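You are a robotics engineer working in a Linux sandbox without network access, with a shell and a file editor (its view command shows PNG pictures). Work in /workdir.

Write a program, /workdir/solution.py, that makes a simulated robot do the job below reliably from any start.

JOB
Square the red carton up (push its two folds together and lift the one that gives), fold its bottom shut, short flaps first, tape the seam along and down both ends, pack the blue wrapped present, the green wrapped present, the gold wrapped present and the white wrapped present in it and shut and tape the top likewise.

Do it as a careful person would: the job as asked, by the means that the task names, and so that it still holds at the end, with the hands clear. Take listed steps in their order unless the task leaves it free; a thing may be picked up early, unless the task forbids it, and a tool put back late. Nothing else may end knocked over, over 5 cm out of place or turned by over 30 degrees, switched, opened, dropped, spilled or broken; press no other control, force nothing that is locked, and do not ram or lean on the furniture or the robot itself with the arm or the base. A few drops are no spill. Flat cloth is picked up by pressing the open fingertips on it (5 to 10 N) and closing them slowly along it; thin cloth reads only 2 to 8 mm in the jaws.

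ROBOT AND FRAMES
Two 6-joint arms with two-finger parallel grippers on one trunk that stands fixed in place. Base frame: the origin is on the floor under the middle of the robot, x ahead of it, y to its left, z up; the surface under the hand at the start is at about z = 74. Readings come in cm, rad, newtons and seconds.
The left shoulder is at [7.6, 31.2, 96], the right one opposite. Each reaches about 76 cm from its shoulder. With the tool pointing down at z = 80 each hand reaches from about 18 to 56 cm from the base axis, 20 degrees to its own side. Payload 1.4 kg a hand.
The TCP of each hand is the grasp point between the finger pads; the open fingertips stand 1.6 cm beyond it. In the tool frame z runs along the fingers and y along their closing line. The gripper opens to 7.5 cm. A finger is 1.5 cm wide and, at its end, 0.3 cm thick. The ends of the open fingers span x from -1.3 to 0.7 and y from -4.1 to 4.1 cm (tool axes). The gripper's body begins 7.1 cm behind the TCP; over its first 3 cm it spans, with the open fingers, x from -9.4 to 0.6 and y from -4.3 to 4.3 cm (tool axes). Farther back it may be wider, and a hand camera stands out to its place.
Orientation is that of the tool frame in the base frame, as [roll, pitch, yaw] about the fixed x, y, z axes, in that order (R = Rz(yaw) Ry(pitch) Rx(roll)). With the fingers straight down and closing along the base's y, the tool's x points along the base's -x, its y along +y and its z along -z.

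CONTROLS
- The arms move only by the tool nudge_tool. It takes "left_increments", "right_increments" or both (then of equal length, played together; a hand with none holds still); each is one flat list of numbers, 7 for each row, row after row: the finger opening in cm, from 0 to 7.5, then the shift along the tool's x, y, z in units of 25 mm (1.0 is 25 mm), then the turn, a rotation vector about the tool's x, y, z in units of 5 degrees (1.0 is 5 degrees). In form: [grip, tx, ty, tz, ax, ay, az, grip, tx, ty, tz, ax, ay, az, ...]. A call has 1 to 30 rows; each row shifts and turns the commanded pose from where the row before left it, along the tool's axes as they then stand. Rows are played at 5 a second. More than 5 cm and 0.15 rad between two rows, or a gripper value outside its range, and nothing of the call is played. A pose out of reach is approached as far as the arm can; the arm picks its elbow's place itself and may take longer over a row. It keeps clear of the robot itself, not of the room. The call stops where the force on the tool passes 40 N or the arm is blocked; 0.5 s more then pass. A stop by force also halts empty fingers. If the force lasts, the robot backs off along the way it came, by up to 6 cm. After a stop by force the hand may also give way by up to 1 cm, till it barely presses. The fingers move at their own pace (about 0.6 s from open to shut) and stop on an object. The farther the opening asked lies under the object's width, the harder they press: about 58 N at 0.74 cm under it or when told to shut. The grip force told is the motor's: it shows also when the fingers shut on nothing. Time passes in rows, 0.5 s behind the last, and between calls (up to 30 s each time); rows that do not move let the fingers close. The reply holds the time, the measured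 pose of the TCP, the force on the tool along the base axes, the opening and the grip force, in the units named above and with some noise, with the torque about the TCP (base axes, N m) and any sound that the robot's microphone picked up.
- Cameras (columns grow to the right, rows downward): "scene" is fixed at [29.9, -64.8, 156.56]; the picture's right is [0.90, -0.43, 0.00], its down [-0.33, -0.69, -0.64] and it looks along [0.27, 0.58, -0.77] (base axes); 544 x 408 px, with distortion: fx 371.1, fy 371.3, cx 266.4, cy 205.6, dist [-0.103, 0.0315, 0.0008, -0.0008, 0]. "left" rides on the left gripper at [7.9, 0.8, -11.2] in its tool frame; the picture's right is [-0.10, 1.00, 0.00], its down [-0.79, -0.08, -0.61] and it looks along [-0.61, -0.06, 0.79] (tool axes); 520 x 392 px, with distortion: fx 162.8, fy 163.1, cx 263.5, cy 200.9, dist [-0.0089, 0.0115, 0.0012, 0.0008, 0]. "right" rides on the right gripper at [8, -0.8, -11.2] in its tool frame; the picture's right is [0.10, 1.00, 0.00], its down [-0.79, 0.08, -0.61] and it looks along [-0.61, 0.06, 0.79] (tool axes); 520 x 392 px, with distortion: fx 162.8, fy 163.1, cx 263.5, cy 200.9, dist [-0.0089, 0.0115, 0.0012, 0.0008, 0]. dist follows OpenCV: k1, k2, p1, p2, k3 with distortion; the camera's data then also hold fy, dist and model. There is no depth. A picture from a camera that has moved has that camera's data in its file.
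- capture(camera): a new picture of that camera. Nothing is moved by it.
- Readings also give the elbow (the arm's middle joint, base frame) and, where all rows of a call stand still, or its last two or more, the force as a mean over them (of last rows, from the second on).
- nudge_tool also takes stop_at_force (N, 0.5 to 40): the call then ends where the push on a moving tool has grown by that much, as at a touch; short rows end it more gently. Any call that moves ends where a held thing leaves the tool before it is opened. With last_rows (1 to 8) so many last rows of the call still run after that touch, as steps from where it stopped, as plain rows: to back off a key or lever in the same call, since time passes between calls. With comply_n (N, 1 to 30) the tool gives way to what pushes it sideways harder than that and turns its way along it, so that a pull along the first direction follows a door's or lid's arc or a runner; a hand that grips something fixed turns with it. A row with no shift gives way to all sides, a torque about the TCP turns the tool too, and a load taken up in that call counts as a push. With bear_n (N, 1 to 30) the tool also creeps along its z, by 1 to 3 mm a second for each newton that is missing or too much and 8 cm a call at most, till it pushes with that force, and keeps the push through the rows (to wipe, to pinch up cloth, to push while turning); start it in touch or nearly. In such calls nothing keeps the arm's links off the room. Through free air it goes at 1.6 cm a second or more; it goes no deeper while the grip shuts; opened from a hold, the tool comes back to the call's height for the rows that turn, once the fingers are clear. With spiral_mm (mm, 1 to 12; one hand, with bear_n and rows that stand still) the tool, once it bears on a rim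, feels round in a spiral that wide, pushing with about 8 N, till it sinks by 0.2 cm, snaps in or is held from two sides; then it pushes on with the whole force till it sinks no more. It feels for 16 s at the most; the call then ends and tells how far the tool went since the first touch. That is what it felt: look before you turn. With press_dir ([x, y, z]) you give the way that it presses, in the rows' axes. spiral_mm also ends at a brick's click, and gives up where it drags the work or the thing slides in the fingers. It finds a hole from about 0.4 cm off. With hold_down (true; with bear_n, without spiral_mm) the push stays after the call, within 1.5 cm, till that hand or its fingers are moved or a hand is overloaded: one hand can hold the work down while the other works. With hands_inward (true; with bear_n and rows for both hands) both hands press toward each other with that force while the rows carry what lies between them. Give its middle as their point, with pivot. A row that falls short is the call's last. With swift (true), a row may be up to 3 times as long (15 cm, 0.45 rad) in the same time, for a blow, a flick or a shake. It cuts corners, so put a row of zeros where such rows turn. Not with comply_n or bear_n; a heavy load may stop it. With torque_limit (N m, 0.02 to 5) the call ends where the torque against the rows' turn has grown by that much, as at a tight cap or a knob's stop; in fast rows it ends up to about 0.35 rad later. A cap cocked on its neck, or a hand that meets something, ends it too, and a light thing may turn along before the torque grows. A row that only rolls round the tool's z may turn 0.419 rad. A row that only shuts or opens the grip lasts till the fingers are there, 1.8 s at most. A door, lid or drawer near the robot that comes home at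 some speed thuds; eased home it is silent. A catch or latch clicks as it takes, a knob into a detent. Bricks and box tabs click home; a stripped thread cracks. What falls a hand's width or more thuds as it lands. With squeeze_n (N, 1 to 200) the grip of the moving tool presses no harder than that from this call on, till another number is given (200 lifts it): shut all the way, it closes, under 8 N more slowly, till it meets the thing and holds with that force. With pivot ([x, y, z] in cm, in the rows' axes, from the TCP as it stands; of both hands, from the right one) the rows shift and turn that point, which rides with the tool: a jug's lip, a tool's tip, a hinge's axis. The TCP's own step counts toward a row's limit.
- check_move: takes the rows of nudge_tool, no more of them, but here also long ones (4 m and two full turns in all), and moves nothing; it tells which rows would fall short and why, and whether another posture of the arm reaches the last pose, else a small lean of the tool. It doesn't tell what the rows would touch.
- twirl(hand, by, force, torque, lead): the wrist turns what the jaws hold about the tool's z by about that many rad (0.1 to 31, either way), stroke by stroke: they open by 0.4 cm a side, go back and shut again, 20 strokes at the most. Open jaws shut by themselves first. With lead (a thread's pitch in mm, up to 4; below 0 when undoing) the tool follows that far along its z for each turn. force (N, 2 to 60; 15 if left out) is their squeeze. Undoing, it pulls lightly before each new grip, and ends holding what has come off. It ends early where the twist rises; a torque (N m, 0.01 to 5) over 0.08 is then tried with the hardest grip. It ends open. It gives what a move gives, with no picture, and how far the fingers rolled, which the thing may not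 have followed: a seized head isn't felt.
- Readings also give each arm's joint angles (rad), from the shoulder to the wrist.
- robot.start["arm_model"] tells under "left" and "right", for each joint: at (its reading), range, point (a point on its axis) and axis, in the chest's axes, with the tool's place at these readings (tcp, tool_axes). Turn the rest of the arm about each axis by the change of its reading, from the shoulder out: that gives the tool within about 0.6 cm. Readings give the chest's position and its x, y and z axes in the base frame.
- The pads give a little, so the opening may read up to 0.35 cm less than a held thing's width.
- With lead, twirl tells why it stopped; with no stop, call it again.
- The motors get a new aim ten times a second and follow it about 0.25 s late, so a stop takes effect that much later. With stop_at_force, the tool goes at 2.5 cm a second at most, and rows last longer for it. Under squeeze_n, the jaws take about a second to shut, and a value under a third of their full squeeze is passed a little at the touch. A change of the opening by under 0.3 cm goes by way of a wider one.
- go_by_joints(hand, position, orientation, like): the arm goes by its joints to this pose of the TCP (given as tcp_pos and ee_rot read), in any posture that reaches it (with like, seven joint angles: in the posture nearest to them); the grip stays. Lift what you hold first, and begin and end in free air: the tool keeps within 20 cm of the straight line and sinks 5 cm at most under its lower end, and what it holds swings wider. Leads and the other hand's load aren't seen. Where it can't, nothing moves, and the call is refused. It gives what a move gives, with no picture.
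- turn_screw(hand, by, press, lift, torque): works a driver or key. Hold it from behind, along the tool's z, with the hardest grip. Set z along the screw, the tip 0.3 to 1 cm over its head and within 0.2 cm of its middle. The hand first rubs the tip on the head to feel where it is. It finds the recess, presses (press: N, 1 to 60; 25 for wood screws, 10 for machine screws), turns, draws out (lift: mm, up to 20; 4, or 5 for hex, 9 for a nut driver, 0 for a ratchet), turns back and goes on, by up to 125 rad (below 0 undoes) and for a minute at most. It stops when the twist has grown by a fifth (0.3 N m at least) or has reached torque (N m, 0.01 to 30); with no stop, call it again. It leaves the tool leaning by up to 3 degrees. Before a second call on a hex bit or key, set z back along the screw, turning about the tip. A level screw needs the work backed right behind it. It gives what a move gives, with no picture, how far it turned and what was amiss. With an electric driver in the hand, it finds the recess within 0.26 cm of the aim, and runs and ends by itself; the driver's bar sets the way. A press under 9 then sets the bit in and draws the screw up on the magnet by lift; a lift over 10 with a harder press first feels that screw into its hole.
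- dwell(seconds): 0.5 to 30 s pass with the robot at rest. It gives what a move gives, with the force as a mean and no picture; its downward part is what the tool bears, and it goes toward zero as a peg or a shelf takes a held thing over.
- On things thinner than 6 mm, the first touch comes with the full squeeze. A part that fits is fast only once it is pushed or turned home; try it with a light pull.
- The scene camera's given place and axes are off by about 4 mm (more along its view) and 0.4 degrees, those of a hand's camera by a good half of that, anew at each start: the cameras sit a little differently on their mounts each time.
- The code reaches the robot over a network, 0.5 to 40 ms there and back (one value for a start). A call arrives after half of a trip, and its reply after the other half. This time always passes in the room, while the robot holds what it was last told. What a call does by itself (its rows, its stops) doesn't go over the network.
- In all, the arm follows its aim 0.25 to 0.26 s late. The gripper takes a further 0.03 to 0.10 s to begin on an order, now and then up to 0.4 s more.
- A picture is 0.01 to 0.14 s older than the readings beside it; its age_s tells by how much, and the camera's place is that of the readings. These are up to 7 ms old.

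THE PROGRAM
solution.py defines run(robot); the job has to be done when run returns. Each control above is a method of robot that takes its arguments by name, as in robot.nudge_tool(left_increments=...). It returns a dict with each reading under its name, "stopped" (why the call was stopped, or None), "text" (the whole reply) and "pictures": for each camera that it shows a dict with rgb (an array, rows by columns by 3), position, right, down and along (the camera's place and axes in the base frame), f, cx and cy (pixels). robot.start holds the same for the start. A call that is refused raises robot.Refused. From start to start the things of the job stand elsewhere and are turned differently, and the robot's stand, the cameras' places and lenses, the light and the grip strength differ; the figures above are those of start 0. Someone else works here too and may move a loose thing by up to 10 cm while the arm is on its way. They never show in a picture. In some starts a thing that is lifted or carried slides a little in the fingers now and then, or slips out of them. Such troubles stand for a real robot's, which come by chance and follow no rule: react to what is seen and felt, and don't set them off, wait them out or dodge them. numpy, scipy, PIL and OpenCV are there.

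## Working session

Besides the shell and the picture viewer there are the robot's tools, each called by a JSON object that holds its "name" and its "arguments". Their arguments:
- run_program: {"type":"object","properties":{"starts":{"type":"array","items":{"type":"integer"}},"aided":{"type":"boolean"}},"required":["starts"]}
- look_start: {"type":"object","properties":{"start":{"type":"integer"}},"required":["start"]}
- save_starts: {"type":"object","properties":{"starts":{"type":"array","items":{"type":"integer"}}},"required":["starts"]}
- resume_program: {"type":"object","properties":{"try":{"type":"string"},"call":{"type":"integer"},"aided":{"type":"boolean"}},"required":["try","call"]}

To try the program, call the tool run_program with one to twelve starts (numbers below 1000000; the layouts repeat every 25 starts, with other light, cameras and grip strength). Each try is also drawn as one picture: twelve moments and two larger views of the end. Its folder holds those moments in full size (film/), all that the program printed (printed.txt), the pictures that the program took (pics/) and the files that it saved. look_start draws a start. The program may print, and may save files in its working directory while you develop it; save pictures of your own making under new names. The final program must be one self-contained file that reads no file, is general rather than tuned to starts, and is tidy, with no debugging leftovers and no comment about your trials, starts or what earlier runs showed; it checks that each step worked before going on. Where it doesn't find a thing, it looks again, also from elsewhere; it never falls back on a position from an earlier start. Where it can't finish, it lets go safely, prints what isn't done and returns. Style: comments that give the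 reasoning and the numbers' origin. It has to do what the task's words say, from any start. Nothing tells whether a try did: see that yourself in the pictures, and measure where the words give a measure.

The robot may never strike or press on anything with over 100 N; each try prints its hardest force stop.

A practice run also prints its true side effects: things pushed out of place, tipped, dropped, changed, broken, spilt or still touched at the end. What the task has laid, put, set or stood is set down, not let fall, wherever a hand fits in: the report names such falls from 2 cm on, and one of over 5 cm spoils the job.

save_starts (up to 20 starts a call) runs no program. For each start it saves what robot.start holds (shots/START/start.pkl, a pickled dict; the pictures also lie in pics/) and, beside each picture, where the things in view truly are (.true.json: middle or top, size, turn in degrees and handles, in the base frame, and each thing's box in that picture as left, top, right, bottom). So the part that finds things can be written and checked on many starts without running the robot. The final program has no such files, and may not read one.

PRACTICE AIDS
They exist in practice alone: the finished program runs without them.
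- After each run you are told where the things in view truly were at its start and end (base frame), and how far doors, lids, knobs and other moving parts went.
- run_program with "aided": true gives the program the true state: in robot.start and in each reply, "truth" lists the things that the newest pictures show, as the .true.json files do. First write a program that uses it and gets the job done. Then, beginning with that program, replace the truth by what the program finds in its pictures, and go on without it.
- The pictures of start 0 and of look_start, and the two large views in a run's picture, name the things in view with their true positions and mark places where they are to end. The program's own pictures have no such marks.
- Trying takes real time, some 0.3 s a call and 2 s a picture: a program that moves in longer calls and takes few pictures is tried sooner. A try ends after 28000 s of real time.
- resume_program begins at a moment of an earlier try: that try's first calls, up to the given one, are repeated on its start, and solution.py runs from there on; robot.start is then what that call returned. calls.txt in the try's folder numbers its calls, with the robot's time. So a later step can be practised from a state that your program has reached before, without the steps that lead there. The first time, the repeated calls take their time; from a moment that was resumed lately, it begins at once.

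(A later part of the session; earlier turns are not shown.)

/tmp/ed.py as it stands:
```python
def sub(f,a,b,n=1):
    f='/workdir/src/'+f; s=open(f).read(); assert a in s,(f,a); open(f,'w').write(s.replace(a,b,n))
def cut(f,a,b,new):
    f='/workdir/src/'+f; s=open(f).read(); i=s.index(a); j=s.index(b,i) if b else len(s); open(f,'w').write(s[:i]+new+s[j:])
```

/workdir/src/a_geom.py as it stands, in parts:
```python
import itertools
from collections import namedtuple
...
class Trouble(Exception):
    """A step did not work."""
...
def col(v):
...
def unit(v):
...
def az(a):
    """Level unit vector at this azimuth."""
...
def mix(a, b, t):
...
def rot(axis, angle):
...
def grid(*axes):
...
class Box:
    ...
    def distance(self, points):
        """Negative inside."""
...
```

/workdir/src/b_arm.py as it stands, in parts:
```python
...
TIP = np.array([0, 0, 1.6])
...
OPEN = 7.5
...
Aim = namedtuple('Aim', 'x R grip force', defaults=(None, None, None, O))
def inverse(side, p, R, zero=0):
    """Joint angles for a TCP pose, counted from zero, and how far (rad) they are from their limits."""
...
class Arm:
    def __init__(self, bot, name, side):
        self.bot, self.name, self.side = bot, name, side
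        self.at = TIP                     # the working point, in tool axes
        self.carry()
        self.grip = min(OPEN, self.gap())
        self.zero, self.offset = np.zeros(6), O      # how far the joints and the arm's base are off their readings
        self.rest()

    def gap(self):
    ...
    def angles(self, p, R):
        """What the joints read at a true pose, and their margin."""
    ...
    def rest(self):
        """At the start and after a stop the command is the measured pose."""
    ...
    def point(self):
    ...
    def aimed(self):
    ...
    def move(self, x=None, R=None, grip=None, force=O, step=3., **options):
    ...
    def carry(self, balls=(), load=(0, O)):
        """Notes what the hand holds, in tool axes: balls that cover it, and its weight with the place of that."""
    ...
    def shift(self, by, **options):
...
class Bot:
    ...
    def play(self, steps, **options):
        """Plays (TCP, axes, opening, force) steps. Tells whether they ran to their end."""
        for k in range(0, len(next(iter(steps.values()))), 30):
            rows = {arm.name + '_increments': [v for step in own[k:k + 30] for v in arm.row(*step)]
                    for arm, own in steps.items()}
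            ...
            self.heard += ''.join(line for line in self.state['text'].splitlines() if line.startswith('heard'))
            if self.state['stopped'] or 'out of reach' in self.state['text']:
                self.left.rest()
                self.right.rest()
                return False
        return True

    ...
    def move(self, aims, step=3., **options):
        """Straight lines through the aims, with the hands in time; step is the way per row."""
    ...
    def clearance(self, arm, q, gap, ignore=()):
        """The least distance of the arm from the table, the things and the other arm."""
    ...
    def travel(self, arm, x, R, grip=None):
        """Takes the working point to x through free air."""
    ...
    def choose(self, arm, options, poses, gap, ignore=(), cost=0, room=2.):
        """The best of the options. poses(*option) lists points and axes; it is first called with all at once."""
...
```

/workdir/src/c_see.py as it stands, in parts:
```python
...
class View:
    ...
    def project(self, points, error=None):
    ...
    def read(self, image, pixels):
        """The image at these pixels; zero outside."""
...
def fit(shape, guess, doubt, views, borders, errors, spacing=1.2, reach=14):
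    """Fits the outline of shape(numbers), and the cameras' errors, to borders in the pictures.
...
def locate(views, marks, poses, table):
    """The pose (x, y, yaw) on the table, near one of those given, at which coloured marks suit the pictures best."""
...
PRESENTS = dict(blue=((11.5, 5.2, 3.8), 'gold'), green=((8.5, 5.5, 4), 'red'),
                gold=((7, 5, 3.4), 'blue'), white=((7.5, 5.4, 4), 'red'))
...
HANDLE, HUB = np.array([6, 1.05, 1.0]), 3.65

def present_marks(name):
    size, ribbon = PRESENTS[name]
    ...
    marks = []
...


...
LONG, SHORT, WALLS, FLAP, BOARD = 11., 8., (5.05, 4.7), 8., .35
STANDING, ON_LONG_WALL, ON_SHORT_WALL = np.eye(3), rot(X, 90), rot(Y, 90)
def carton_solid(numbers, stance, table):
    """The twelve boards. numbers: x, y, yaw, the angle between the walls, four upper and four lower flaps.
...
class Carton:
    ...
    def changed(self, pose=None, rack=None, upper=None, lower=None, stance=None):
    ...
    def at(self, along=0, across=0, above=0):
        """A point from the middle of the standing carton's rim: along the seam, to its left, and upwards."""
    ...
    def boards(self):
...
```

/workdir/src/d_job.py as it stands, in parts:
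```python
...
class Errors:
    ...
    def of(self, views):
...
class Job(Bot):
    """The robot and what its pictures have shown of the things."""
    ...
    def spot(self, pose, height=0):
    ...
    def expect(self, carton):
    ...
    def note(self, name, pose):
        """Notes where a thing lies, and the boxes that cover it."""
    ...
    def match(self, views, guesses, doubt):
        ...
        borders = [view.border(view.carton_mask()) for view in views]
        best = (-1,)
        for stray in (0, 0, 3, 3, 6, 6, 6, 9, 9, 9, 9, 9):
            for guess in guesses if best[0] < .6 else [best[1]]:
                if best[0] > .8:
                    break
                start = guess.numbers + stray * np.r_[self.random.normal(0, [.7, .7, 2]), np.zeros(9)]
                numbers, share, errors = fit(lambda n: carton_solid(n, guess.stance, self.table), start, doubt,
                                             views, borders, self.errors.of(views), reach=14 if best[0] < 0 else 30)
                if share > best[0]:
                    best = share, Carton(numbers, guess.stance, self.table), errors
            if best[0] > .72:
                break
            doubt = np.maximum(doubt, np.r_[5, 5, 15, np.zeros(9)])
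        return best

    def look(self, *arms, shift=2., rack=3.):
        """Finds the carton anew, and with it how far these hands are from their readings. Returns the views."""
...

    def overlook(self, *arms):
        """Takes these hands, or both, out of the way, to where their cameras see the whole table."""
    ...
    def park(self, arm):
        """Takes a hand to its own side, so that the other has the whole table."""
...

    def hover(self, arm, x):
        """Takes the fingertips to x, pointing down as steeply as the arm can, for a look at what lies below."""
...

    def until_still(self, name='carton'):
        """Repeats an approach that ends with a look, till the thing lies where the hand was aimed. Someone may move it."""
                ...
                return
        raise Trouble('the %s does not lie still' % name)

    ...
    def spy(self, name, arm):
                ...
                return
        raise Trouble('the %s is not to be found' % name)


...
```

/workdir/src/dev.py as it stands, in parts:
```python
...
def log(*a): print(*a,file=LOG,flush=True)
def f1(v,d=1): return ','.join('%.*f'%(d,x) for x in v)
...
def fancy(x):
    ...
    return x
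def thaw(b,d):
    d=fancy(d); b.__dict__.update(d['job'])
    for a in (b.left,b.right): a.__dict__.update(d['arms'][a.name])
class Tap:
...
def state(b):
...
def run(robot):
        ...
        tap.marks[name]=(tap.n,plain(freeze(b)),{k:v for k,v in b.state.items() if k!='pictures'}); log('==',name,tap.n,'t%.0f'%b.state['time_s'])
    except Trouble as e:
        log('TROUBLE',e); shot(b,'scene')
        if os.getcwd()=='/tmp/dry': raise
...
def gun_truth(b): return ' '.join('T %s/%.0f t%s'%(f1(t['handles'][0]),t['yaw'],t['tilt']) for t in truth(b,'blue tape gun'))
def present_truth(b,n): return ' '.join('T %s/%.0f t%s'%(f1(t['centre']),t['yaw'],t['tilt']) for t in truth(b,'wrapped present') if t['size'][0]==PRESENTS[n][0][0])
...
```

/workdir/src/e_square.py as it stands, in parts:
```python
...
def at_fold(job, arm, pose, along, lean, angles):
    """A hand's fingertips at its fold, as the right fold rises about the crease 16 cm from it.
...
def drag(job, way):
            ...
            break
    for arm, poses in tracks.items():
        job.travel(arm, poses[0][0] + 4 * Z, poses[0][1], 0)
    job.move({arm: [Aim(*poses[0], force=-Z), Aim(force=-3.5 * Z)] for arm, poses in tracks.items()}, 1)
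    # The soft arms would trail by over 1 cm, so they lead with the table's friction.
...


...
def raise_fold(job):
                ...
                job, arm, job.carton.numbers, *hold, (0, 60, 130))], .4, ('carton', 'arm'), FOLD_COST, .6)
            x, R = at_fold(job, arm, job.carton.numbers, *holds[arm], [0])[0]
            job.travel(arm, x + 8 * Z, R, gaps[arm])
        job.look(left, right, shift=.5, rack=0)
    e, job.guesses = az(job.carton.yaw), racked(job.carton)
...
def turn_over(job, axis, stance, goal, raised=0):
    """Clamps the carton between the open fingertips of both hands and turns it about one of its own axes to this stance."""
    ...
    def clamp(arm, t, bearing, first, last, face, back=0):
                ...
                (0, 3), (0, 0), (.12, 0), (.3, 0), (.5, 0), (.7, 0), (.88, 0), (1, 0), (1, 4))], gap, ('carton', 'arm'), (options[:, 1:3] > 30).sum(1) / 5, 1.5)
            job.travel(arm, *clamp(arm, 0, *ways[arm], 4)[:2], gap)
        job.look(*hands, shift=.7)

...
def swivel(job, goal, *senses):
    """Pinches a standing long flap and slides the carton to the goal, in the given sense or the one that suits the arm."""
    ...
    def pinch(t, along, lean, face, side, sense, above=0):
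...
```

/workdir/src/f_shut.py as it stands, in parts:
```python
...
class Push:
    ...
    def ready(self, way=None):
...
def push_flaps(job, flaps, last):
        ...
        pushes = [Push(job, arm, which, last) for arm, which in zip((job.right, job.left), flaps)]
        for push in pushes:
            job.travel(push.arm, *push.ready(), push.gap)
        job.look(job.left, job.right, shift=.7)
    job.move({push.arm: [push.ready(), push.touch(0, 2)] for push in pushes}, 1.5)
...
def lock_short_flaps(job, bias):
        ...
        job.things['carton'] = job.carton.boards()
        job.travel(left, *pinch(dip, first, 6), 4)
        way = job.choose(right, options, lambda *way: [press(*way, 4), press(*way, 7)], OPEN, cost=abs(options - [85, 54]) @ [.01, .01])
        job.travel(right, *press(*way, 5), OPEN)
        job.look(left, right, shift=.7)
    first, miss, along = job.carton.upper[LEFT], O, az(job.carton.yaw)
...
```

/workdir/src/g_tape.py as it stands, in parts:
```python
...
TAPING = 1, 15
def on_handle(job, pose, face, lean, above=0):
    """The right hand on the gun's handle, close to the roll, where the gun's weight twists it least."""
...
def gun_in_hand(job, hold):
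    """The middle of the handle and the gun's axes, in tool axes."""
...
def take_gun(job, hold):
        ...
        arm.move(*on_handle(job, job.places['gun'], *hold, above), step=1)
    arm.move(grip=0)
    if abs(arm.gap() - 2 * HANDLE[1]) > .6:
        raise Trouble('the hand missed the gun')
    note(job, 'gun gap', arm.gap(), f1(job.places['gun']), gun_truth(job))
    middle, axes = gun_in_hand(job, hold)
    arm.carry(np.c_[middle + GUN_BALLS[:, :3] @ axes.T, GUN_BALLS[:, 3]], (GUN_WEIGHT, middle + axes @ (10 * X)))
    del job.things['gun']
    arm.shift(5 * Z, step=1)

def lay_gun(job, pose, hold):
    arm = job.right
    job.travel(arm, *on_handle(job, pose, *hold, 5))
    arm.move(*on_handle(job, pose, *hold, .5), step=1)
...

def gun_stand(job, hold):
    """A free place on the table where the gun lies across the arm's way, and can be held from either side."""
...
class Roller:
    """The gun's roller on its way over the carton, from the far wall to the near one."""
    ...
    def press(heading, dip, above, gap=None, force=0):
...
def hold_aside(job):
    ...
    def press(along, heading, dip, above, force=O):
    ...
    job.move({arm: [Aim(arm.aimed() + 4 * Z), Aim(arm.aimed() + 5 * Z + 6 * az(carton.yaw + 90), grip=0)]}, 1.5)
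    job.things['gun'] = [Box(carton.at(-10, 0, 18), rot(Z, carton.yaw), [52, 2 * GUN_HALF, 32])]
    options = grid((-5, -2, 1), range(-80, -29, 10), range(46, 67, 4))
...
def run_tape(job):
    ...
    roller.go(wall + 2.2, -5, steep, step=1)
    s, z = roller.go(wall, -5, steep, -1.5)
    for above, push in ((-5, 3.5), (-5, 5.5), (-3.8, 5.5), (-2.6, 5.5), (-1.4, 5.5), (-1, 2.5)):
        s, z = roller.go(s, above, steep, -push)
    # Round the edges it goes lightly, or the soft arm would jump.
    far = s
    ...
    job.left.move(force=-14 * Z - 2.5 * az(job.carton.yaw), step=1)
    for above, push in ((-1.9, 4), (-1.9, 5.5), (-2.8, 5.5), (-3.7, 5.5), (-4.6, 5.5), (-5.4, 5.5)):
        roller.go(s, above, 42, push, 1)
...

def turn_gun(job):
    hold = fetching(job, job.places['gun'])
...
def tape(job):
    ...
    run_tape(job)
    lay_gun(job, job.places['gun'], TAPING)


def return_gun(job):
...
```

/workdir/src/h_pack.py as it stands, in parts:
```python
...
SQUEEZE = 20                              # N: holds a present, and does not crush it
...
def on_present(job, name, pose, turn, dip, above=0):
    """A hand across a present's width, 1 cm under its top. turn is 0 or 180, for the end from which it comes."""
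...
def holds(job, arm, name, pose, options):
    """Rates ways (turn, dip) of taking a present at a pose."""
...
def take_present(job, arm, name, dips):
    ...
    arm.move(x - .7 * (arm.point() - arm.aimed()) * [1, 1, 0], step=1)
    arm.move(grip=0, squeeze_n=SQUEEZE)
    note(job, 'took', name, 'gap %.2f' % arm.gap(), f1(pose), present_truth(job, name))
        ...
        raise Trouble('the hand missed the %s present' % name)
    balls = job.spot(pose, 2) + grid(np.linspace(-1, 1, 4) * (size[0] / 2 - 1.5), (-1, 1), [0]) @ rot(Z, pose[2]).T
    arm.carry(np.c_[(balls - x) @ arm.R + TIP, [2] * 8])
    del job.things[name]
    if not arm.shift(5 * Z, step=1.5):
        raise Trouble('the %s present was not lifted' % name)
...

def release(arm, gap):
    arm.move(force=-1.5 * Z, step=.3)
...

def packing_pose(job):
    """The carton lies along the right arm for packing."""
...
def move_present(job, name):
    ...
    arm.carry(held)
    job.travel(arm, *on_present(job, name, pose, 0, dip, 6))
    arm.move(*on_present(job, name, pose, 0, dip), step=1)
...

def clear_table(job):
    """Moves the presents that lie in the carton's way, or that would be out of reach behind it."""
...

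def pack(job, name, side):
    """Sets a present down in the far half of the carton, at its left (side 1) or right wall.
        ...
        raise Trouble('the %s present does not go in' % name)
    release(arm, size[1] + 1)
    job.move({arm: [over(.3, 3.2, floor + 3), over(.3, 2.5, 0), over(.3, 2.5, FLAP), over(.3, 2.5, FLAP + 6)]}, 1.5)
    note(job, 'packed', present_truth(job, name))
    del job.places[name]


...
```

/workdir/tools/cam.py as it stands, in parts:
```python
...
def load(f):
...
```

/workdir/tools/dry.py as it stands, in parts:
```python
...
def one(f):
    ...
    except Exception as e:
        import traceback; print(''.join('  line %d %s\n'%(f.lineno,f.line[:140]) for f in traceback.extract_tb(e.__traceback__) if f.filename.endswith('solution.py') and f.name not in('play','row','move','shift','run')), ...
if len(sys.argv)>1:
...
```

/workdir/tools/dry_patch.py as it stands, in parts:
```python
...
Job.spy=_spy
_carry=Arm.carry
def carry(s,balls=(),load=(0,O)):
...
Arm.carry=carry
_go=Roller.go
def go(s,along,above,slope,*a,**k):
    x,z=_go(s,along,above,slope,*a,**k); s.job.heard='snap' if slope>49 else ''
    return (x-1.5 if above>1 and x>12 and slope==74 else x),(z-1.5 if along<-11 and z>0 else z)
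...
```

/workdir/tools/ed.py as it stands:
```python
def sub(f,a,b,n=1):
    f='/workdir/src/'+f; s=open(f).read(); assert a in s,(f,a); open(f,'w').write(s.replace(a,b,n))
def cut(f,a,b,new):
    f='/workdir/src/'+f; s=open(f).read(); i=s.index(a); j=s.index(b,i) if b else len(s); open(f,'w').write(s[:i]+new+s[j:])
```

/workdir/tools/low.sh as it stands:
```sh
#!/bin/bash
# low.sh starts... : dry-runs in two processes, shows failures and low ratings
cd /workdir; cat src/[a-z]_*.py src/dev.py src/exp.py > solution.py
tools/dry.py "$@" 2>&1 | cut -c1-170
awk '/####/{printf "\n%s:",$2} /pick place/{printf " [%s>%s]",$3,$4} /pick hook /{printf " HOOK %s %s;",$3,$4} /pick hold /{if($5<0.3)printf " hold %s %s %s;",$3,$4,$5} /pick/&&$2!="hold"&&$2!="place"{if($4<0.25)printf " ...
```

```bash
cd /workdir; python3 - <<'E'
import sys; sys.path.insert(0,'tools')
from ed import *
cut('d_job.py','        best = (-1,)\n','    def look(','''        best = (-1,)
        for stray in (0, 0, 3, 3, 6, 6, 6, 9, 9, 9, 9, 9):
            for guess in guesses:
                start = guess.numbers + stray * np.r_[self.random.normal(0, [.7, .7, 2]), np.zeros(9)]
                numbers, share, errors = fit(lambda n: carton_solid(n, guess.stance, self.table), start, doubt,
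                                             views, borders, self.errors.of(views), reach=14 if best[0] < 0 else 30)
                if share > best[0]:
                    best, likeliest = (share, Carton(numbers, guess.stance, self.table), errors), guess
                if share > .72:
                    return best
            if best[0] > .6:
                guesses = [likeliest]
            doubt = np.maximum(doubt, np.r_[5, 5, 15, np.zeros(9)])
        return best

''')
sub('b_arm.py','''        self.carry()
        self.grip =''','''        self.carry()
        self.taken = None                 # the name of what it holds, and the hand's pose as it took that
        self.grip =''')
sub('b_arm.py','''            if self.state['stopped'] or 'out of reach' in self.state['text']:
                self.left.rest()
                self.right.rest()
                return False
''','''            stopped = self.state['stopped'] or 'out of reach' in self.state['text']
            if stopped:
                self.left.rest()
                self.right.rest()
            for arm in steps:
                if arm.taken and arm.gap() < 1:
                    raise Trouble('the %s has slipped from the hand' % called(arm.taken[0]))
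            if stopped:
                return False
''')
sub('c_see.py','''def present_marks(name):''','''def called(name):
    return name + ' present' if name in PRESENTS else name


def present_marks(name):''')
sub('d_job.py',"'the %s does not lie still' % name","'the %s does not lie still' % called(name)")
sub('d_job.py',"'the %s is not to be found' % name","'the %s is not to be found' % called(name)")
sub('d_job.py','''    def until_still(self''','''    def grasp(self, arm, name, width, **options):
        arm.move(grip=0, **options)
        note(self, 'took', name, 'gap %.2f' % arm.gap(), f1(self.places[name]), gun_truth(self) if name == 'gun' else present_truth(self, name))
        if abs(arm.gap() - width) > .6:
            raise Trouble('the hand missed the %s' % called(name))
        arm.taken = name, arm.aimed(), arm.R
        del self.things[name]

    def release(self, arm, gap):
        """Opens the hand once what it holds bears on the ground."""
        arm.carry()
        arm.move(force=-1.5 * Z, step=.3)
        arm.taken = None
        arm.move(grip=gap, squeeze_n=200)

    def set_down(self, arm, pose, x, R):
        """Sets what the hand holds on the table at this pose; x and R are the hand's for it."""
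        name = arm.taken[0]
        self.travel(arm, x + 5 * Z, R)
        self.move({arm: [(x + 1.5 * Z, R), (x + .4 * Z, R)]}, 1)
        self.release(arm, min(OPEN, arm.gap() + 4))
        self.note(name, pose)
        arm.shift(6.5 * Z, step=1.5)

    def until_still(self''')
cut('g_tape.py','    arm.move(grip=0)\n    if abs(arm.gap() - 2 * HANDLE','    middle, axes = gun_in_hand(job, hold)',"    job.grasp(arm, 'gun', 2 * HANDLE[1])\n")
sub('g_tape.py',"    del job.things['gun']\n    arm.shift(5 * Z, step=1)","    arm.shift(5 * Z, step=1)")
cut('g_tape.py','    arm = job.right\n    job.travel(arm, *on_handle(job, pose, *hold, 5))','def gun_stand',"    job.set_down(job.right, pose, *on_handle(job, pose, *hold))\n\n\n")
sub('g_tape.py',"""    job.things['gun'] = [Box(carton.at(-10""","""    job.things['lane'] = [Box(carton.at(-10""")
sub('g_tape.py',"""    del job.things['gun']
    job.travel(arm, *press(*way, 4)""","""    del job.things['lane']
    job.travel(arm, *press(*way, 4)""")
cut('g_tape.py','    for above, push in ((-1.9, 4)','def turn_gun','''    # Tipped on at the end, the gun brings its blade down on the tape.
    job.heard = ''
    for above, slope, push in [(-1.9, 42, 4)] + [(above, 42, 5.5) for above in (-1.9, -2.8, -3.7, -4.6, -5.4)] + [
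            (-5.4, slope, 3) for slope in range(46, 71, 4)]:
        roller.go(s, above, slope, push, slope == 42)
        if 'snap' in job.heard:
            break
    else:
        raise Trouble('the tape was not cut')
    roller.go(s - 3, above + .4, slope, step=1)
    roller.go(s - 4, 5, slope, step=2)
    job.right.at = TIP
    job.left.move(force=O, step=1)
    job.left.shift(6 * Z + 8 * az(job.carton.yaw + 90), step=2)


def check_tape(job):
    """Looks at the seam and at the near wall. The tape is brown, so much less red than the carton."""
    job.overlook()
    views = job.look(job.left, job.right)
    for spots, facing, where in ((job.carton.at(np.arange(-10, 11), 0, BOARD), Z, 'along the seam'),
                                 (job.carton.at(-LONG - BOARD, 0, -np.arange(1, 3.1, .5)), -az(job.carton.yaw), 'down the end')):
        seen, brown = 0, 0
        for view in views:
            pixels = view.project(spots)
            shown = view.read(view.open, pixels) & (unit(view.place - spots) @ facing > .25)
            seen, brown = seen + shown.sum(), brown + (shown & (view.read(view.red, pixels) < .8)).sum()
        log('   tape', where, brown, seen)
        if brown < .75 * seen:
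            raise Trouble('the tape does not run ' + where)


''')
sub('g_tape.py','''    s, z = roller.go(wall, -5, steep, -1.5)
''','''    s, z = roller.go(wall, -5, steep, -1.5)
    job.heard = ''
''')
sub('g_tape.py','''    # Round the edges it goes lightly''','''    if 'rip' not in job.heard:
        raise Trouble('the tape does not stick to the far wall')
    # Round the edges it goes lightly''')
sub('g_tape.py','''    lay_gun(job, job.places['gun'], TAPING)
''','''    lay_gun(job, job.places['gun'], TAPING)
    check_tape(job)
''')
cut('h_pack.py',"    arm.move(grip=0, squeeze_n=SQUEEZE)","    balls = job.spot","    job.grasp(arm, name, size[1], squeeze_n=SQUEEZE)\n")
sub('h_pack.py',"    del job.things[name]\n    if not arm.shift","    if not arm.shift")
cut('h_pack.py',"def release(","def packing_pose","")
cut('h_pack.py',"    job.travel(arm, *on_present(job, name, pose, 0, dip, 6))","def clear_table","    job.set_down(arm, pose, *on_present(job, name, pose, 0, dip))\n\n\n")
sub('h_pack.py',"    release(arm, size[1] + 1)\n","    job.release(arm, size[1] + 1)\n    job.note(name, job.places[name])\n")
cut('h_pack.py',"    del job.places[name]\n",None,'''    if not seen_inside(job, name):
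        raise Trouble('the %s present is not in the carton' % name)
''')
sub('h_pack.py','''def pack(job, name, side):''','''def seen_inside(job, name):
    """Looks into the carton for a present, and strikes it off the table if it is there."""
    carton, spots = job.carton, grid(range(-8, 9), range(-6, 7), range(0, 180, 20))
    poses = np.c_[carton.at(spots[:, 0], spots[:, 1])[:, :2], carton.yaw + spots[:, 2]]
    pose, score = locate([job.view(job.right)], present_marks(name), poses, job.table + 2 * BOARD)
    log('   inside', name, f1(pose), '%.2f' % score)
    if score > .1:
        del job.places[name], job.things[name]
    return score > .1


def pack(job, name, side):''')
open('src/i_run.py','w').write('''

# ---------------------------------------------------------------- the job

def stand_up(job):
    turn_over(job, X, STANDING, np.r_[job.work[:2] + [-1.5, 2], -98])


def face_work(job):
    swivel(job, job.work)


def face_packing(job, by=0, *senses):
    swivel(job, packing_pose(job) + [0, 0, by], *senses)


def tip(job, stance):
    """The first quarter of the turn onto the taped bottom, or only the way to where the arms can make it."""
    turn_over(job, Y, stance, np.r_[job.work[:2] + [-.5, 2], -10])


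def set_upright(job):
    turn_over(job, Y, rot(Y, 180), np.r_[job.work[:2] + [0, 1], -5], 2)
    job.expect(job.carton.changed(upper=[0] * 4, lower=[90] * 4, stance=STANDING))
    # It is now 8 cm lower, and the hands that work level with its rim need more room before the robot's plate.
    job.work[0] += np.clip(min(44 - job.work[0], job.things['leaflet'][0].distance(job.spot(job.work, 6)) - 20), 0, 3)


# What each step is called, and its actions with their arguments. Every action can be begun anew after a mishap.
STEPS = (
    ('finding the things', [(survey,)]),
    ('squaring the carton up', [(clear_table,), (square,), (stand_up,), (face_work,)]),
    ('folding the bottom shut', [(shut,)]),
    ('taping the bottom', [(turn_gun,), (tape,)]),
    ('turning the carton over', [(tip, STANDING), (tip, ON_SHORT_WALL), (set_upright,)]),
    ('packing the blue present', [(face_packing,), (pack, 'blue', -1)]),
    ('packing the green present', [(pack, 'green', 1)]),
    ('packing the gold present', [(face_packing, 90, 1), (face_packing, 0, 1), (pack, 'gold', 1)]),
    ('packing the white present', [(pack, 'white', -1)]),
    ('folding the top shut', [(face_work,), (shut,)]),
    ('taping the top', [(tape,)]),
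    ('putting the tape gun back', [(return_gun,), (Job.overlook,)]))


def let_go(job):
    """Takes the force off both hands, draws them out, and puts back what they hold."""
    job.things.pop('lane', None)
    hands = job.left, job.right
    for arm in hands:
        arm.at = TIP
        if arm.taken and arm.gap() < 1:
            job.note(arm.taken[0], job.places[arm.taken[0]])
            arm.taken = None
            arm.carry()
    job.move({arm: [Aim(arm.point(), arm.pose()[1], arm.grip if arm.taken else np.clip(arm.gap() + 1.5, 2.5, OPEN))] for arm in hands},
             1, squeeze_n=200)
    ways = np.linspace(0, 1, 5)
    for arm in hands:
        if job.carton:
            job.things['carton'] = job.carton.boards()
        outs = unit(mix(Z, -arm.R[:, 2], col(ways)))
        room = [np.minimum(job.clearance(arm, inverse(arm.side, arm.p + by * outs, arm.R + 0 * outs[:, None])[0], arm.grip), 2)
                + 10 * np.minimum(arm.angles(arm.p + by * outs, arm.R + 0 * outs[:, None])[1], 0) for by in (3, 6, 9)]
        with contextlib.suppress(Trouble):
            arm.shift(9 * outs[np.argmax(np.sum(room, 0))], step=1.5)
    if job.carton:
        job.expect(job.carton)
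    for arm in hands:
        if arm.taken:
            name, x, R = arm.taken
            job.set_down(arm, job.places[name], x, R)
    job.overlook()


def attempt(job, action, *arguments):
    """Does an action. After a mishap the robot lets go, looks at the carton anew and begins that action again."""
    for tried in range(4):
        try:
            if tried:
                let_go(job)
                if job.work is not None:
                    job.look(job.left, job.right, shift=4, rack=10)
            return action(job, *arguments)
        except (Trouble, job.robot.Refused) as trouble:
            note(job, 'RETRY', trouble, where(trouble))
            if tried == 3:
                raise


def run(robot):
    job = Job(robot)
    for k, (name, actions) in enumerate(STEPS):
        try:
            for action in actions:
                attempt(job, *action)
        except (Trouble, robot.Refused) as trouble:
            print('Stopped while %s: %s. Not done: %s.' % (name, trouble, ', '.join(name for name, _ in STEPS[k:])))
            with contextlib.suppress(Trouble, robot.Refused):
                let_go(job)
            return
    print('The carton is packed and taped.')
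''')
sub('a_geom.py','import itertools','import contextlib\nimport itertools')
open('src/exp.py','w').write('''RESUME=None; LAST=None
NAMES='survey clear square turn1 swivel shut gun tape turn2a turn2 turn3 face blue green half1 half2 gold white swivel2 shut2 tape2 back clearhands'.split()
PLAN=list(zip(NAMES,[lambda b,a=a:attempt(b,*a) for _,A in STEPS for a in A]))
def where(e):
    import traceback
    return [f.name+str(f.lineno) for f in traceback.extract_tb(e.__traceback__)[1:]]
''')
sub('dev.py',"def thaw(b,d):\n","def thaw(b,d):\n    for a in d['arms'].values(): a.setdefault('taken',None)\n")
sub('dev.py',"    except Trouble as e:\n","    except (Trouble,robot.Refused) as e:\n")
E
cat >> tools/dry_patch.py <<'E'
def attempt(job,action,*a): return action(job,*a)
def check_tape(job): job.overlook()
def seen_inside(job,name): del job.places[name], job.things[name]; return True
E
sed -i "s/s.job.heard='snap' if slope>49 else ''/s.job.heard='snap' if 49<slope<73 and above<0 else 'rip'/" tools/dry_patch.py
tools/low.sh 100 101 102 103 104 105 106 107 108 109 110 111; grep -A1 -B1 "DRY route" /tmp/dry/log.txt | cut -c1-250
```

```text
100   line 2151 PLAN=list(zip(NAMES,[lambda b,a=a:attempt(b,*a) for _,A in STEPS for a in A]))
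  line 1900 move_present(job, name)
  line 1887 job.set_down(arm, pose, *on_present(job, name, pose, 0, dip))
  line 942 self.travel(arm, x + 5 * Z, R)
  line 402 if self.play({arm: steps}):
 Trouble('the white present has slipped from the hand')
101   line 2151 PLAN=list(zip(NAMES,[lambda b,a=a:attempt(b,*a) for _,A in STEPS for a in A]))
  line 1900 move_present(job, name)
  line 1887 job.set_down(arm, pose, *on_present(job, name, pose, 0, dip))
  line 942 self.travel(arm, x + 5 * Z, R)
  line 402 if self.play({arm: steps}):
 Trouble('the blue present has slipped from the hand')
102   line 2151 PLAN=list(zip(NAMES,[lambda b,a=a:attempt(b,*a) for _,A in STEPS for a in A]))
  line 1900 move_present(job, name)
  line 1887 job.set_down(arm, pose, *on_present(job, name, pose, 0, dip))
  line 942 self.travel(arm, x + 5 * Z, R)
  line 402 if self.play({arm: steps}):
 Trouble('the gold present has slipped from the hand')
103   line 2151 PLAN=list(zip(NAMES,[lambda b,a=a:attempt(b,*a) for _,A in STEPS for a in A]))
  line 1900 move_present(job, name)
  line 1887 job.set_down(arm, pose, *on_present(job, name, pose, 0, dip))
  line 942 self.travel(arm, x + 5 * Z, R)
  line 402 if self.play({arm: steps}):
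 Trouble('the blue present has slipped from the hand')
104   line 2151 PLAN=list(zip(NAMES,[lambda b,a=a:attempt(b,*a) for _,A in STEPS for a in A]))
  line 1900 move_present(job, name)
  line 1887 job.set_down(arm, pose, *on_present(job, name, pose, 0, dip))
  line 942 self.travel(arm, x + 5 * Z, R)
  line 402 if self.play({arm: steps}):
 Trouble('the white present has slipped from the hand')
105   line 2151 PLAN=list(zip(NAMES,[lambda b,a=a:attempt(b,*a) for _,A in STEPS for a in A]))
  line 1900 move_present(job, name)
  line 1887 job.set_down(arm, pose, *on_present(job, name, pose, 0, dip))
  line 942 self.travel(arm, x + 5 * Z, R)
  line 402 if self.play({arm: steps}):
 Trouble('the blue present has slipped from the hand')
106   line 2151 PLAN=list(zip(NAMES,[lambda b,a=a:attempt(b,*a) for _,A in STEPS for a in A]))
  line 1900 move_present(job, name)
  line 1887 job.set_down(arm, pose, *on_present(job, name, pose, 0, dip))
  line 942 self.travel(arm, x + 5 * Z, R)
  line 402 if self.play({arm: steps}):
 Trouble('the blue present has slipped from the hand')
107   line 2151 PLAN=list(zip(NAMES,[lambda b,a=a:attempt(b,*a) for _,A in STEPS for a in A]))
  line 1900 move_present(job, name)
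  line 1887 job.set_down(arm, pose, *on_present(job, name, pose, 0, dip))
  line 942 self.travel(arm, x + 5 * Z, R)
  line 402 if self.play({arm: steps}):
 Trouble('the blue present has slipped from the hand')
108   line 2151 PLAN=list(zip(NAMES,[lambda b,a=a:attempt(b,*a) for _,A in STEPS for a in A]))
  line 1900 move_present(job, name)
  line 1887 job.set_down(arm, pose, *on_present(job, name, pose, 0, dip))
  line 942 self.travel(arm, x + 5 * Z, R)
  line 402 if self.play({arm: steps}):
 Trouble('the blue present has slipped from the hand')
109   line 2151 PLAN=list(zip(NAMES,[lambda b,a=a:attempt(b,*a) for _,A in STEPS for a in A]))
  line 1727 lay_gun(job, stand, hold)
  line 1572 job.set_down(job.right, pose, *on_handle(job, pose, *hold))
  line 944 self.release(arm, min(OPEN, arm.gap() + 4))
  line 935 arm.move(force=-1.5 * Z, step=.3)
 Trouble('the gun has slipped from the hand')
110   line 2151 PLAN=list(zip(NAMES,[lambda b,a=a:attempt(b,*a) for _,A in STEPS for a in A]))
  line 1727 lay_gun(job, stand, hold)
  line 1572 job.set_down(job.right, pose, *on_handle(job, pose, *hold))
  line 944 self.release(arm, min(OPEN, arm.gap() + 4))
  line 935 arm.move(force=-1.5 * Z, step=.3)
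 Trouble('the gun has slipped from the hand')
111   line 2151 PLAN=list(zip(NAMES,[lambda b,a=a:attempt(b,*a) for _,A in STEPS for a in A]))
  line 1900 move_present(job, name)
  line 1887 job.set_down(arm, pose, *on_present(job, name, pose, 0, dip))
  line 942 self.travel(arm, x + 5 * Z, R)
  line 402 if self.play({arm: steps}):
 Trouble('the green present has slipped from the hand')

100: HOOK left 1.42; [white>1.11]
101: [blue>1.19]
102: [gold>1.18]
103: [blue>1.14]
104: HOOK left 1.45; [white>1.07]
105: [blue>0.67]
106: [blue>1.18]
107: [blue>1.19]
108: [blue>1.10]
109: turn_over right -0.07;
110:
111: [green>1.19]
```

```bash
cd /workdir; python3 - <<'E'
s=open('tools/dry_patch.py').read()
i=s.index('_carry=Arm.carry'); j=s.index('_go=Roller.go')
s=s[:i]+s[j:]+'''_release=Job.release
def release(s,arm,gap): _release(s,arm,gap); arm.dry_gap=0
Job.release=release
'''
open('tools/dry_patch.py','w').write(s)
E
sed -i "s/f.name not in('play'/f.name not in('<lambda>','play'/" tools/dry.py
tools/low.sh 100 101 102 103 104 105 106 107 108 109 110 111; grep -B1 "DRY route" /tmp/dry/log.txt | cut -c1-250;  grep -B1 "pick turn_over.* -\?0.[01]" /tmp/dry/log.txt | cut -c1-330; grep "pick lock_short_flaps left" /tmp/dry/log.txt | awk '{printf "%s%s ",$4,$5}'
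```

```text
100 dry ok sim 838 cpu 27.9
101 dry ok sim 782 cpu 28.2
102 dry ok sim 761 cpu 22.4
103   line 1923 move_present(job, name)
  line 1882 dip = take_present(job, arm, name, MOVING_DIPS)
  line 1783 raise Trouble('the %s present cannot be reached' % name)
 Trouble('the gold present cannot be reached')
104 dry ok sim 797 cpu 24.4
105   line 1251 raise_fold(job)
  line 1175 lay_out(job)
  line 1162 drag(job, way[:9])
  line 1143 job.travel(arm, poses[0][0] + 4 * Z, poses[0][1], 0)
  line 394 way, room = self.route(arm, goal, max(grip, arm.gap()))
  line 385 raise Trouble('no free way for the %s hand' % arm.name)
 Trouble('no free way for the left hand')
106 dry ok sim 809 cpu 30.9
107 dry ok sim 799 cpu 31.0
108 dry ok sim 786 cpu 23.7
109 dry ok sim 803 cpu 21.9
110 dry ok sim 811 cpu 23.4
111 dry ok sim 811 cpu 19.3

100: HOOK left 1.42; [white>1.11] HOOK right 1.39; hold gold left 0.21; [gold>1.10] [blue>1.02] [green>1.20]
101: [blue>1.19] [white>1.10] [gold>1.19]
102: [gold>1.18] [blue>0.68]
103: [blue>1.14] HOOK left 1.40; [white>0.89] [blue>0.71] HOOK left 1.48; HOOK left 0.42; HOOK left 0.34; HOOK left 0.22; hook left 0.22; hold gold left -1.23;
104: HOOK left 1.45; [white>1.07] [green>1.15] [gold>1.18]
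105: [blue>0.67] [gold>1.06]
106: [blue>1.18] [gold>1.19] HOOK left 1.30; [green>1.08] [white>1.19]
107: [blue>1.19] [gold>1.20] [white>1.18] lock_short_flaps left 0.10;
108: [blue>1.10] [green>1.19] [white>1.14]
109: turn_over right -0.07; [green>1.18] [gold>1.13] [white>1.16]
110: [blue>1.19] [green>1.18] [gold>1.12] [white>1.10]
111: [green>1.19] HOOK right 1.40; [gold>1.07] hold blue left 0.10; [blue>1.12] [white>1.16]
== square 24 t41
DRY route ['stand/ball22 6.4', 'stand/ball22 7.3', 'room/ball6 2.8', 'arm19/ball9 0.3', 'arm15/ball7 -3.5', 'arm20/ball16 -6.4', 'arm25/ball20 -6.9', 'arm24/ball26 -2.4']
DRY why [m0.11 table/ball9 0.3] [m-0.02 table/ball9 0.3] [m0.05 table/ball9 2.3] [m0.18 table/ball9 5.8] [m0.22 stand/ball22 6.3] [m0.33 stand/ball22 6.0] [m0.10 gun/ball8 3.1] [m0.15 gun/ball8 1.1] [m0.01 gun/ball8 1.3]
   pick turn_over right -0.07 [30. 12. 18. -1.]
1.00[12.] 0.38[21.] 1.00[12.] 0.38[21.] 1.00[12.] 0.38[21.] 1.00[12.] 1.00[12.] 0.38[21.] 1.00[12.] 0.38[21.] 1.00[12.] 0.10[24.] 1.00[12.] 0.38[21.] 1.00[12.] 0.38[21.] 1.00[12.] 0.38[21.] 1.00[12.] 0.38[21.] 
```

```bash
cd /workdir; python3 - <<'E'
import sys; sys.path.insert(0,'tools')
from ed import *
sub('d_job.py','''    def hover(self''','''    def take_up(self, goals):
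        """Takes both hands to their goals (point, axes, opening). If the second is in the first one's way, it makes room."""
        first, second = goals
        try:
            self.travel(first, *goals[first])
        except Trouble:
            self.park(second)
            self.travel(first, *goals[first])
        self.travel(second, *goals[second])

    def hover(self''')
sub('e_square.py','''    for arm, poses in tracks.items():
        job.travel(arm, poses[0][0] + 4 * Z, poses[0][1], 0)
''','''    job.take_up({arm: (poses[0][0] + 4 * Z, poses[0][1], 0) for arm, poses in tracks.items()})
''')
sub('e_square.py','''            x, R = at_fold(job, arm, job.carton.numbers, *holds[arm], [0])[0]
            job.travel(arm, x + 8 * Z, R, gaps[arm])
        job.look''','''        job.take_up({arm: (x + 8 * Z, R, gaps[arm]) for arm in gaps for x, R in at_fold(job, arm, job.carton.numbers, *holds[arm], [0])})
        job.look''')
sub('e_square.py','''            job.travel(arm, *clamp(arm, 0, *ways[arm], 4)[:2], gap)
''','''        job.take_up({arm: (*clamp(arm, 0, *ways[arm], 4)[:2], gap) for arm in hands})
''')
sub('f_shut.py','''        for push in pushes:
            job.travel(push.arm, *push.ready(), push.gap)
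''','''        job.take_up({push.arm: (*push.ready(), push.gap) for push in pushes})
''')
sub('f_shut.py','''        job.travel(left, *pinch(dip, first, 6), 4)
        way = job.choose(right, options, lambda *way: [press(*way, 4), press(*way, 7)], OPEN, cost=abs(options - [85, 54]) @ [.01, .01])
        job.travel(right, *press(*way, 5), OPEN)
''','''        way = job.choose(right, options, lambda *way: [press(*way, 4), press(*way, 7)], OPEN, ('arm',), abs(options - [85, 54]) @ [.01, .01])
        job.take_up({left: (*pinch(dip, first, 6), 4), right: (*press(*way, 5), OPEN)})
''')
E
cat > /tmp/t.py <<'E'
import sys; sys.path.insert(0,'/workdir/tools')
from vis import *
M=pickle.load(open('/tmp/dry/marks.pkl','rb'))
for k in ('clear','square','gold'):
    J=fancy(M[k][1])['job']; print(k,{n:p.round(0).tolist() for n,p in J['places'].items()},J['side'],J['front'],J['carton'].numbers[:3])
E
tools/low.sh 105 103; python3 /tmp/t.py; grep -E "pick (hold|hook|place)|pulled" /tmp/dry/log.txt | tail -22 | cut -c1-80
```

```text
105 dry ok sim 824 cpu 41.7
103   line 1929 move_present(job, name)
  line 1888 dip = take_present(job, arm, name, MOVING_DIPS)
  line 1789 raise Trouble('the %s present cannot be reached' % name)
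 Trouble('the gold present cannot be reached')

105: [blue>0.67] [gold>1.06] [white>1.16]
103: [blue>1.14] HOOK left 1.40; [white>0.89] [blue>0.71] HOOK left 1.48; HOOK left 0.42; HOOK left 0.34; HOOK left 0.22; hook left 0.22; hold gold left -1.23;
clear {'leaflet': [69.0, -35.0, 9.0], 'gun': [52.0, -68.0, -0.0], 'blue': [44.0, -4.0, 30.0], 'green': [38.0, 8.0, 69.0], 'gold': [59.0, -4.0, 132.0], 'white': [63.0, 5.0, 13.0]} 13.600000000000001 29.2176088452914 [ 50.78 -35.09 -69.97]
square {'leaflet': [69.0, -35.0, 9.0], 'gun': [52.0, -68.0, -0.0], 'blue': [48.0, 3.0, -30.0], 'green': [38.0, 8.0, 69.0], 'gold': [59.0, -4.0, 132.0], 'white': [54.0, 9.0, 45.0]} 13.600000000000001 29.2176088452914 [ 50.78 -35.09 -69.97]
gold {'leaflet': [69.0, -35.0, 9.0], 'gun': [42.0, -66.0, 30.0], 'gold': [59.0, -4.0, 132.0], 'white': [54.0, 9.0, 45.0]} 13.600000000000001 29.2176088452914 [ 44.   -16.    12.22]
   pick hold white right 0.92 [ 0. 48.]
   pick hold_aside left 0.85 [ -5. -70.  46.]
   pick hold blue left 1.00 [ 0. 56.]
   pick place blue 1.14 0.60 [ 48.22   3.   -30.  ]
   pick hook left 1.40 [-1.  0. 50.]
17 pulled 63.3,5.3,13.2  
   pick hold white left 1.00 [ 0. 56.]
   pick place white 0.89 0.60 [54.22  9.   45.  ]
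   pick hold_aside left 0.85 [ -5. -70.  46.]
   pick hold blue left 0.80 [ 0. 76.]
   pick place blue 0.71 0.60 [ 46.72   3.   -15.  ]
   pick hold blue right 1.00 [ 0. 56.]
   pick hold green right 1.00 [ 0. 56.]
   pick hook left 1.48 [ 1.  0. 50.]
288 pulled 59.2,-4.5,132.4  
   pick hook left 0.42 [-1.  0. 62.]
293 pulled 55.6,-6.2,-11.0  
   pick hook left 0.34 [ -1. -20.  62.]
298 pulled 52.0,-8.0,7.3  
   pick hook left 0.22 [-1. 30. 62.]
303 pulled 48.4,-9.7,16.5  
   pick hold gold left -1.23 [ 0. 72.]
```

```bash
cd /workdir; python3 - <<'E'
import sys; sys.path.insert(0,'tools')
from ed import *
cut('i_run.py',"    # It is now 8 cm lower","\n\n# What each","")
sub('i_run.py','''def face_work(job):
    swivel(job, job.work)
''','''def face_work(job):
    swivel(job, job.work)


def face_work_upright(job):
    """The carton is now 8 cm lower, and hands that work level with its rim need more room before the robot's plate."""
    spare = job.things['leaflet'][0].distance(job.spot(job.work, 6)) - 20
    swivel(job, job.work + np.clip(min(44 - job.work[0], spare), 0, 3) * X)
''')
sub('i_run.py',"[(face_work,), (shut,)]","[(face_work_upright,), (shut,)]")
E
tools/low.sh 103
```

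```text
103 dry ok sim 809 cpu 28.2

103: [blue>1.14] HOOK left 1.40; [white>0.89] [blue>0.77] hold gold left 0.19; [gold>1.09]
```

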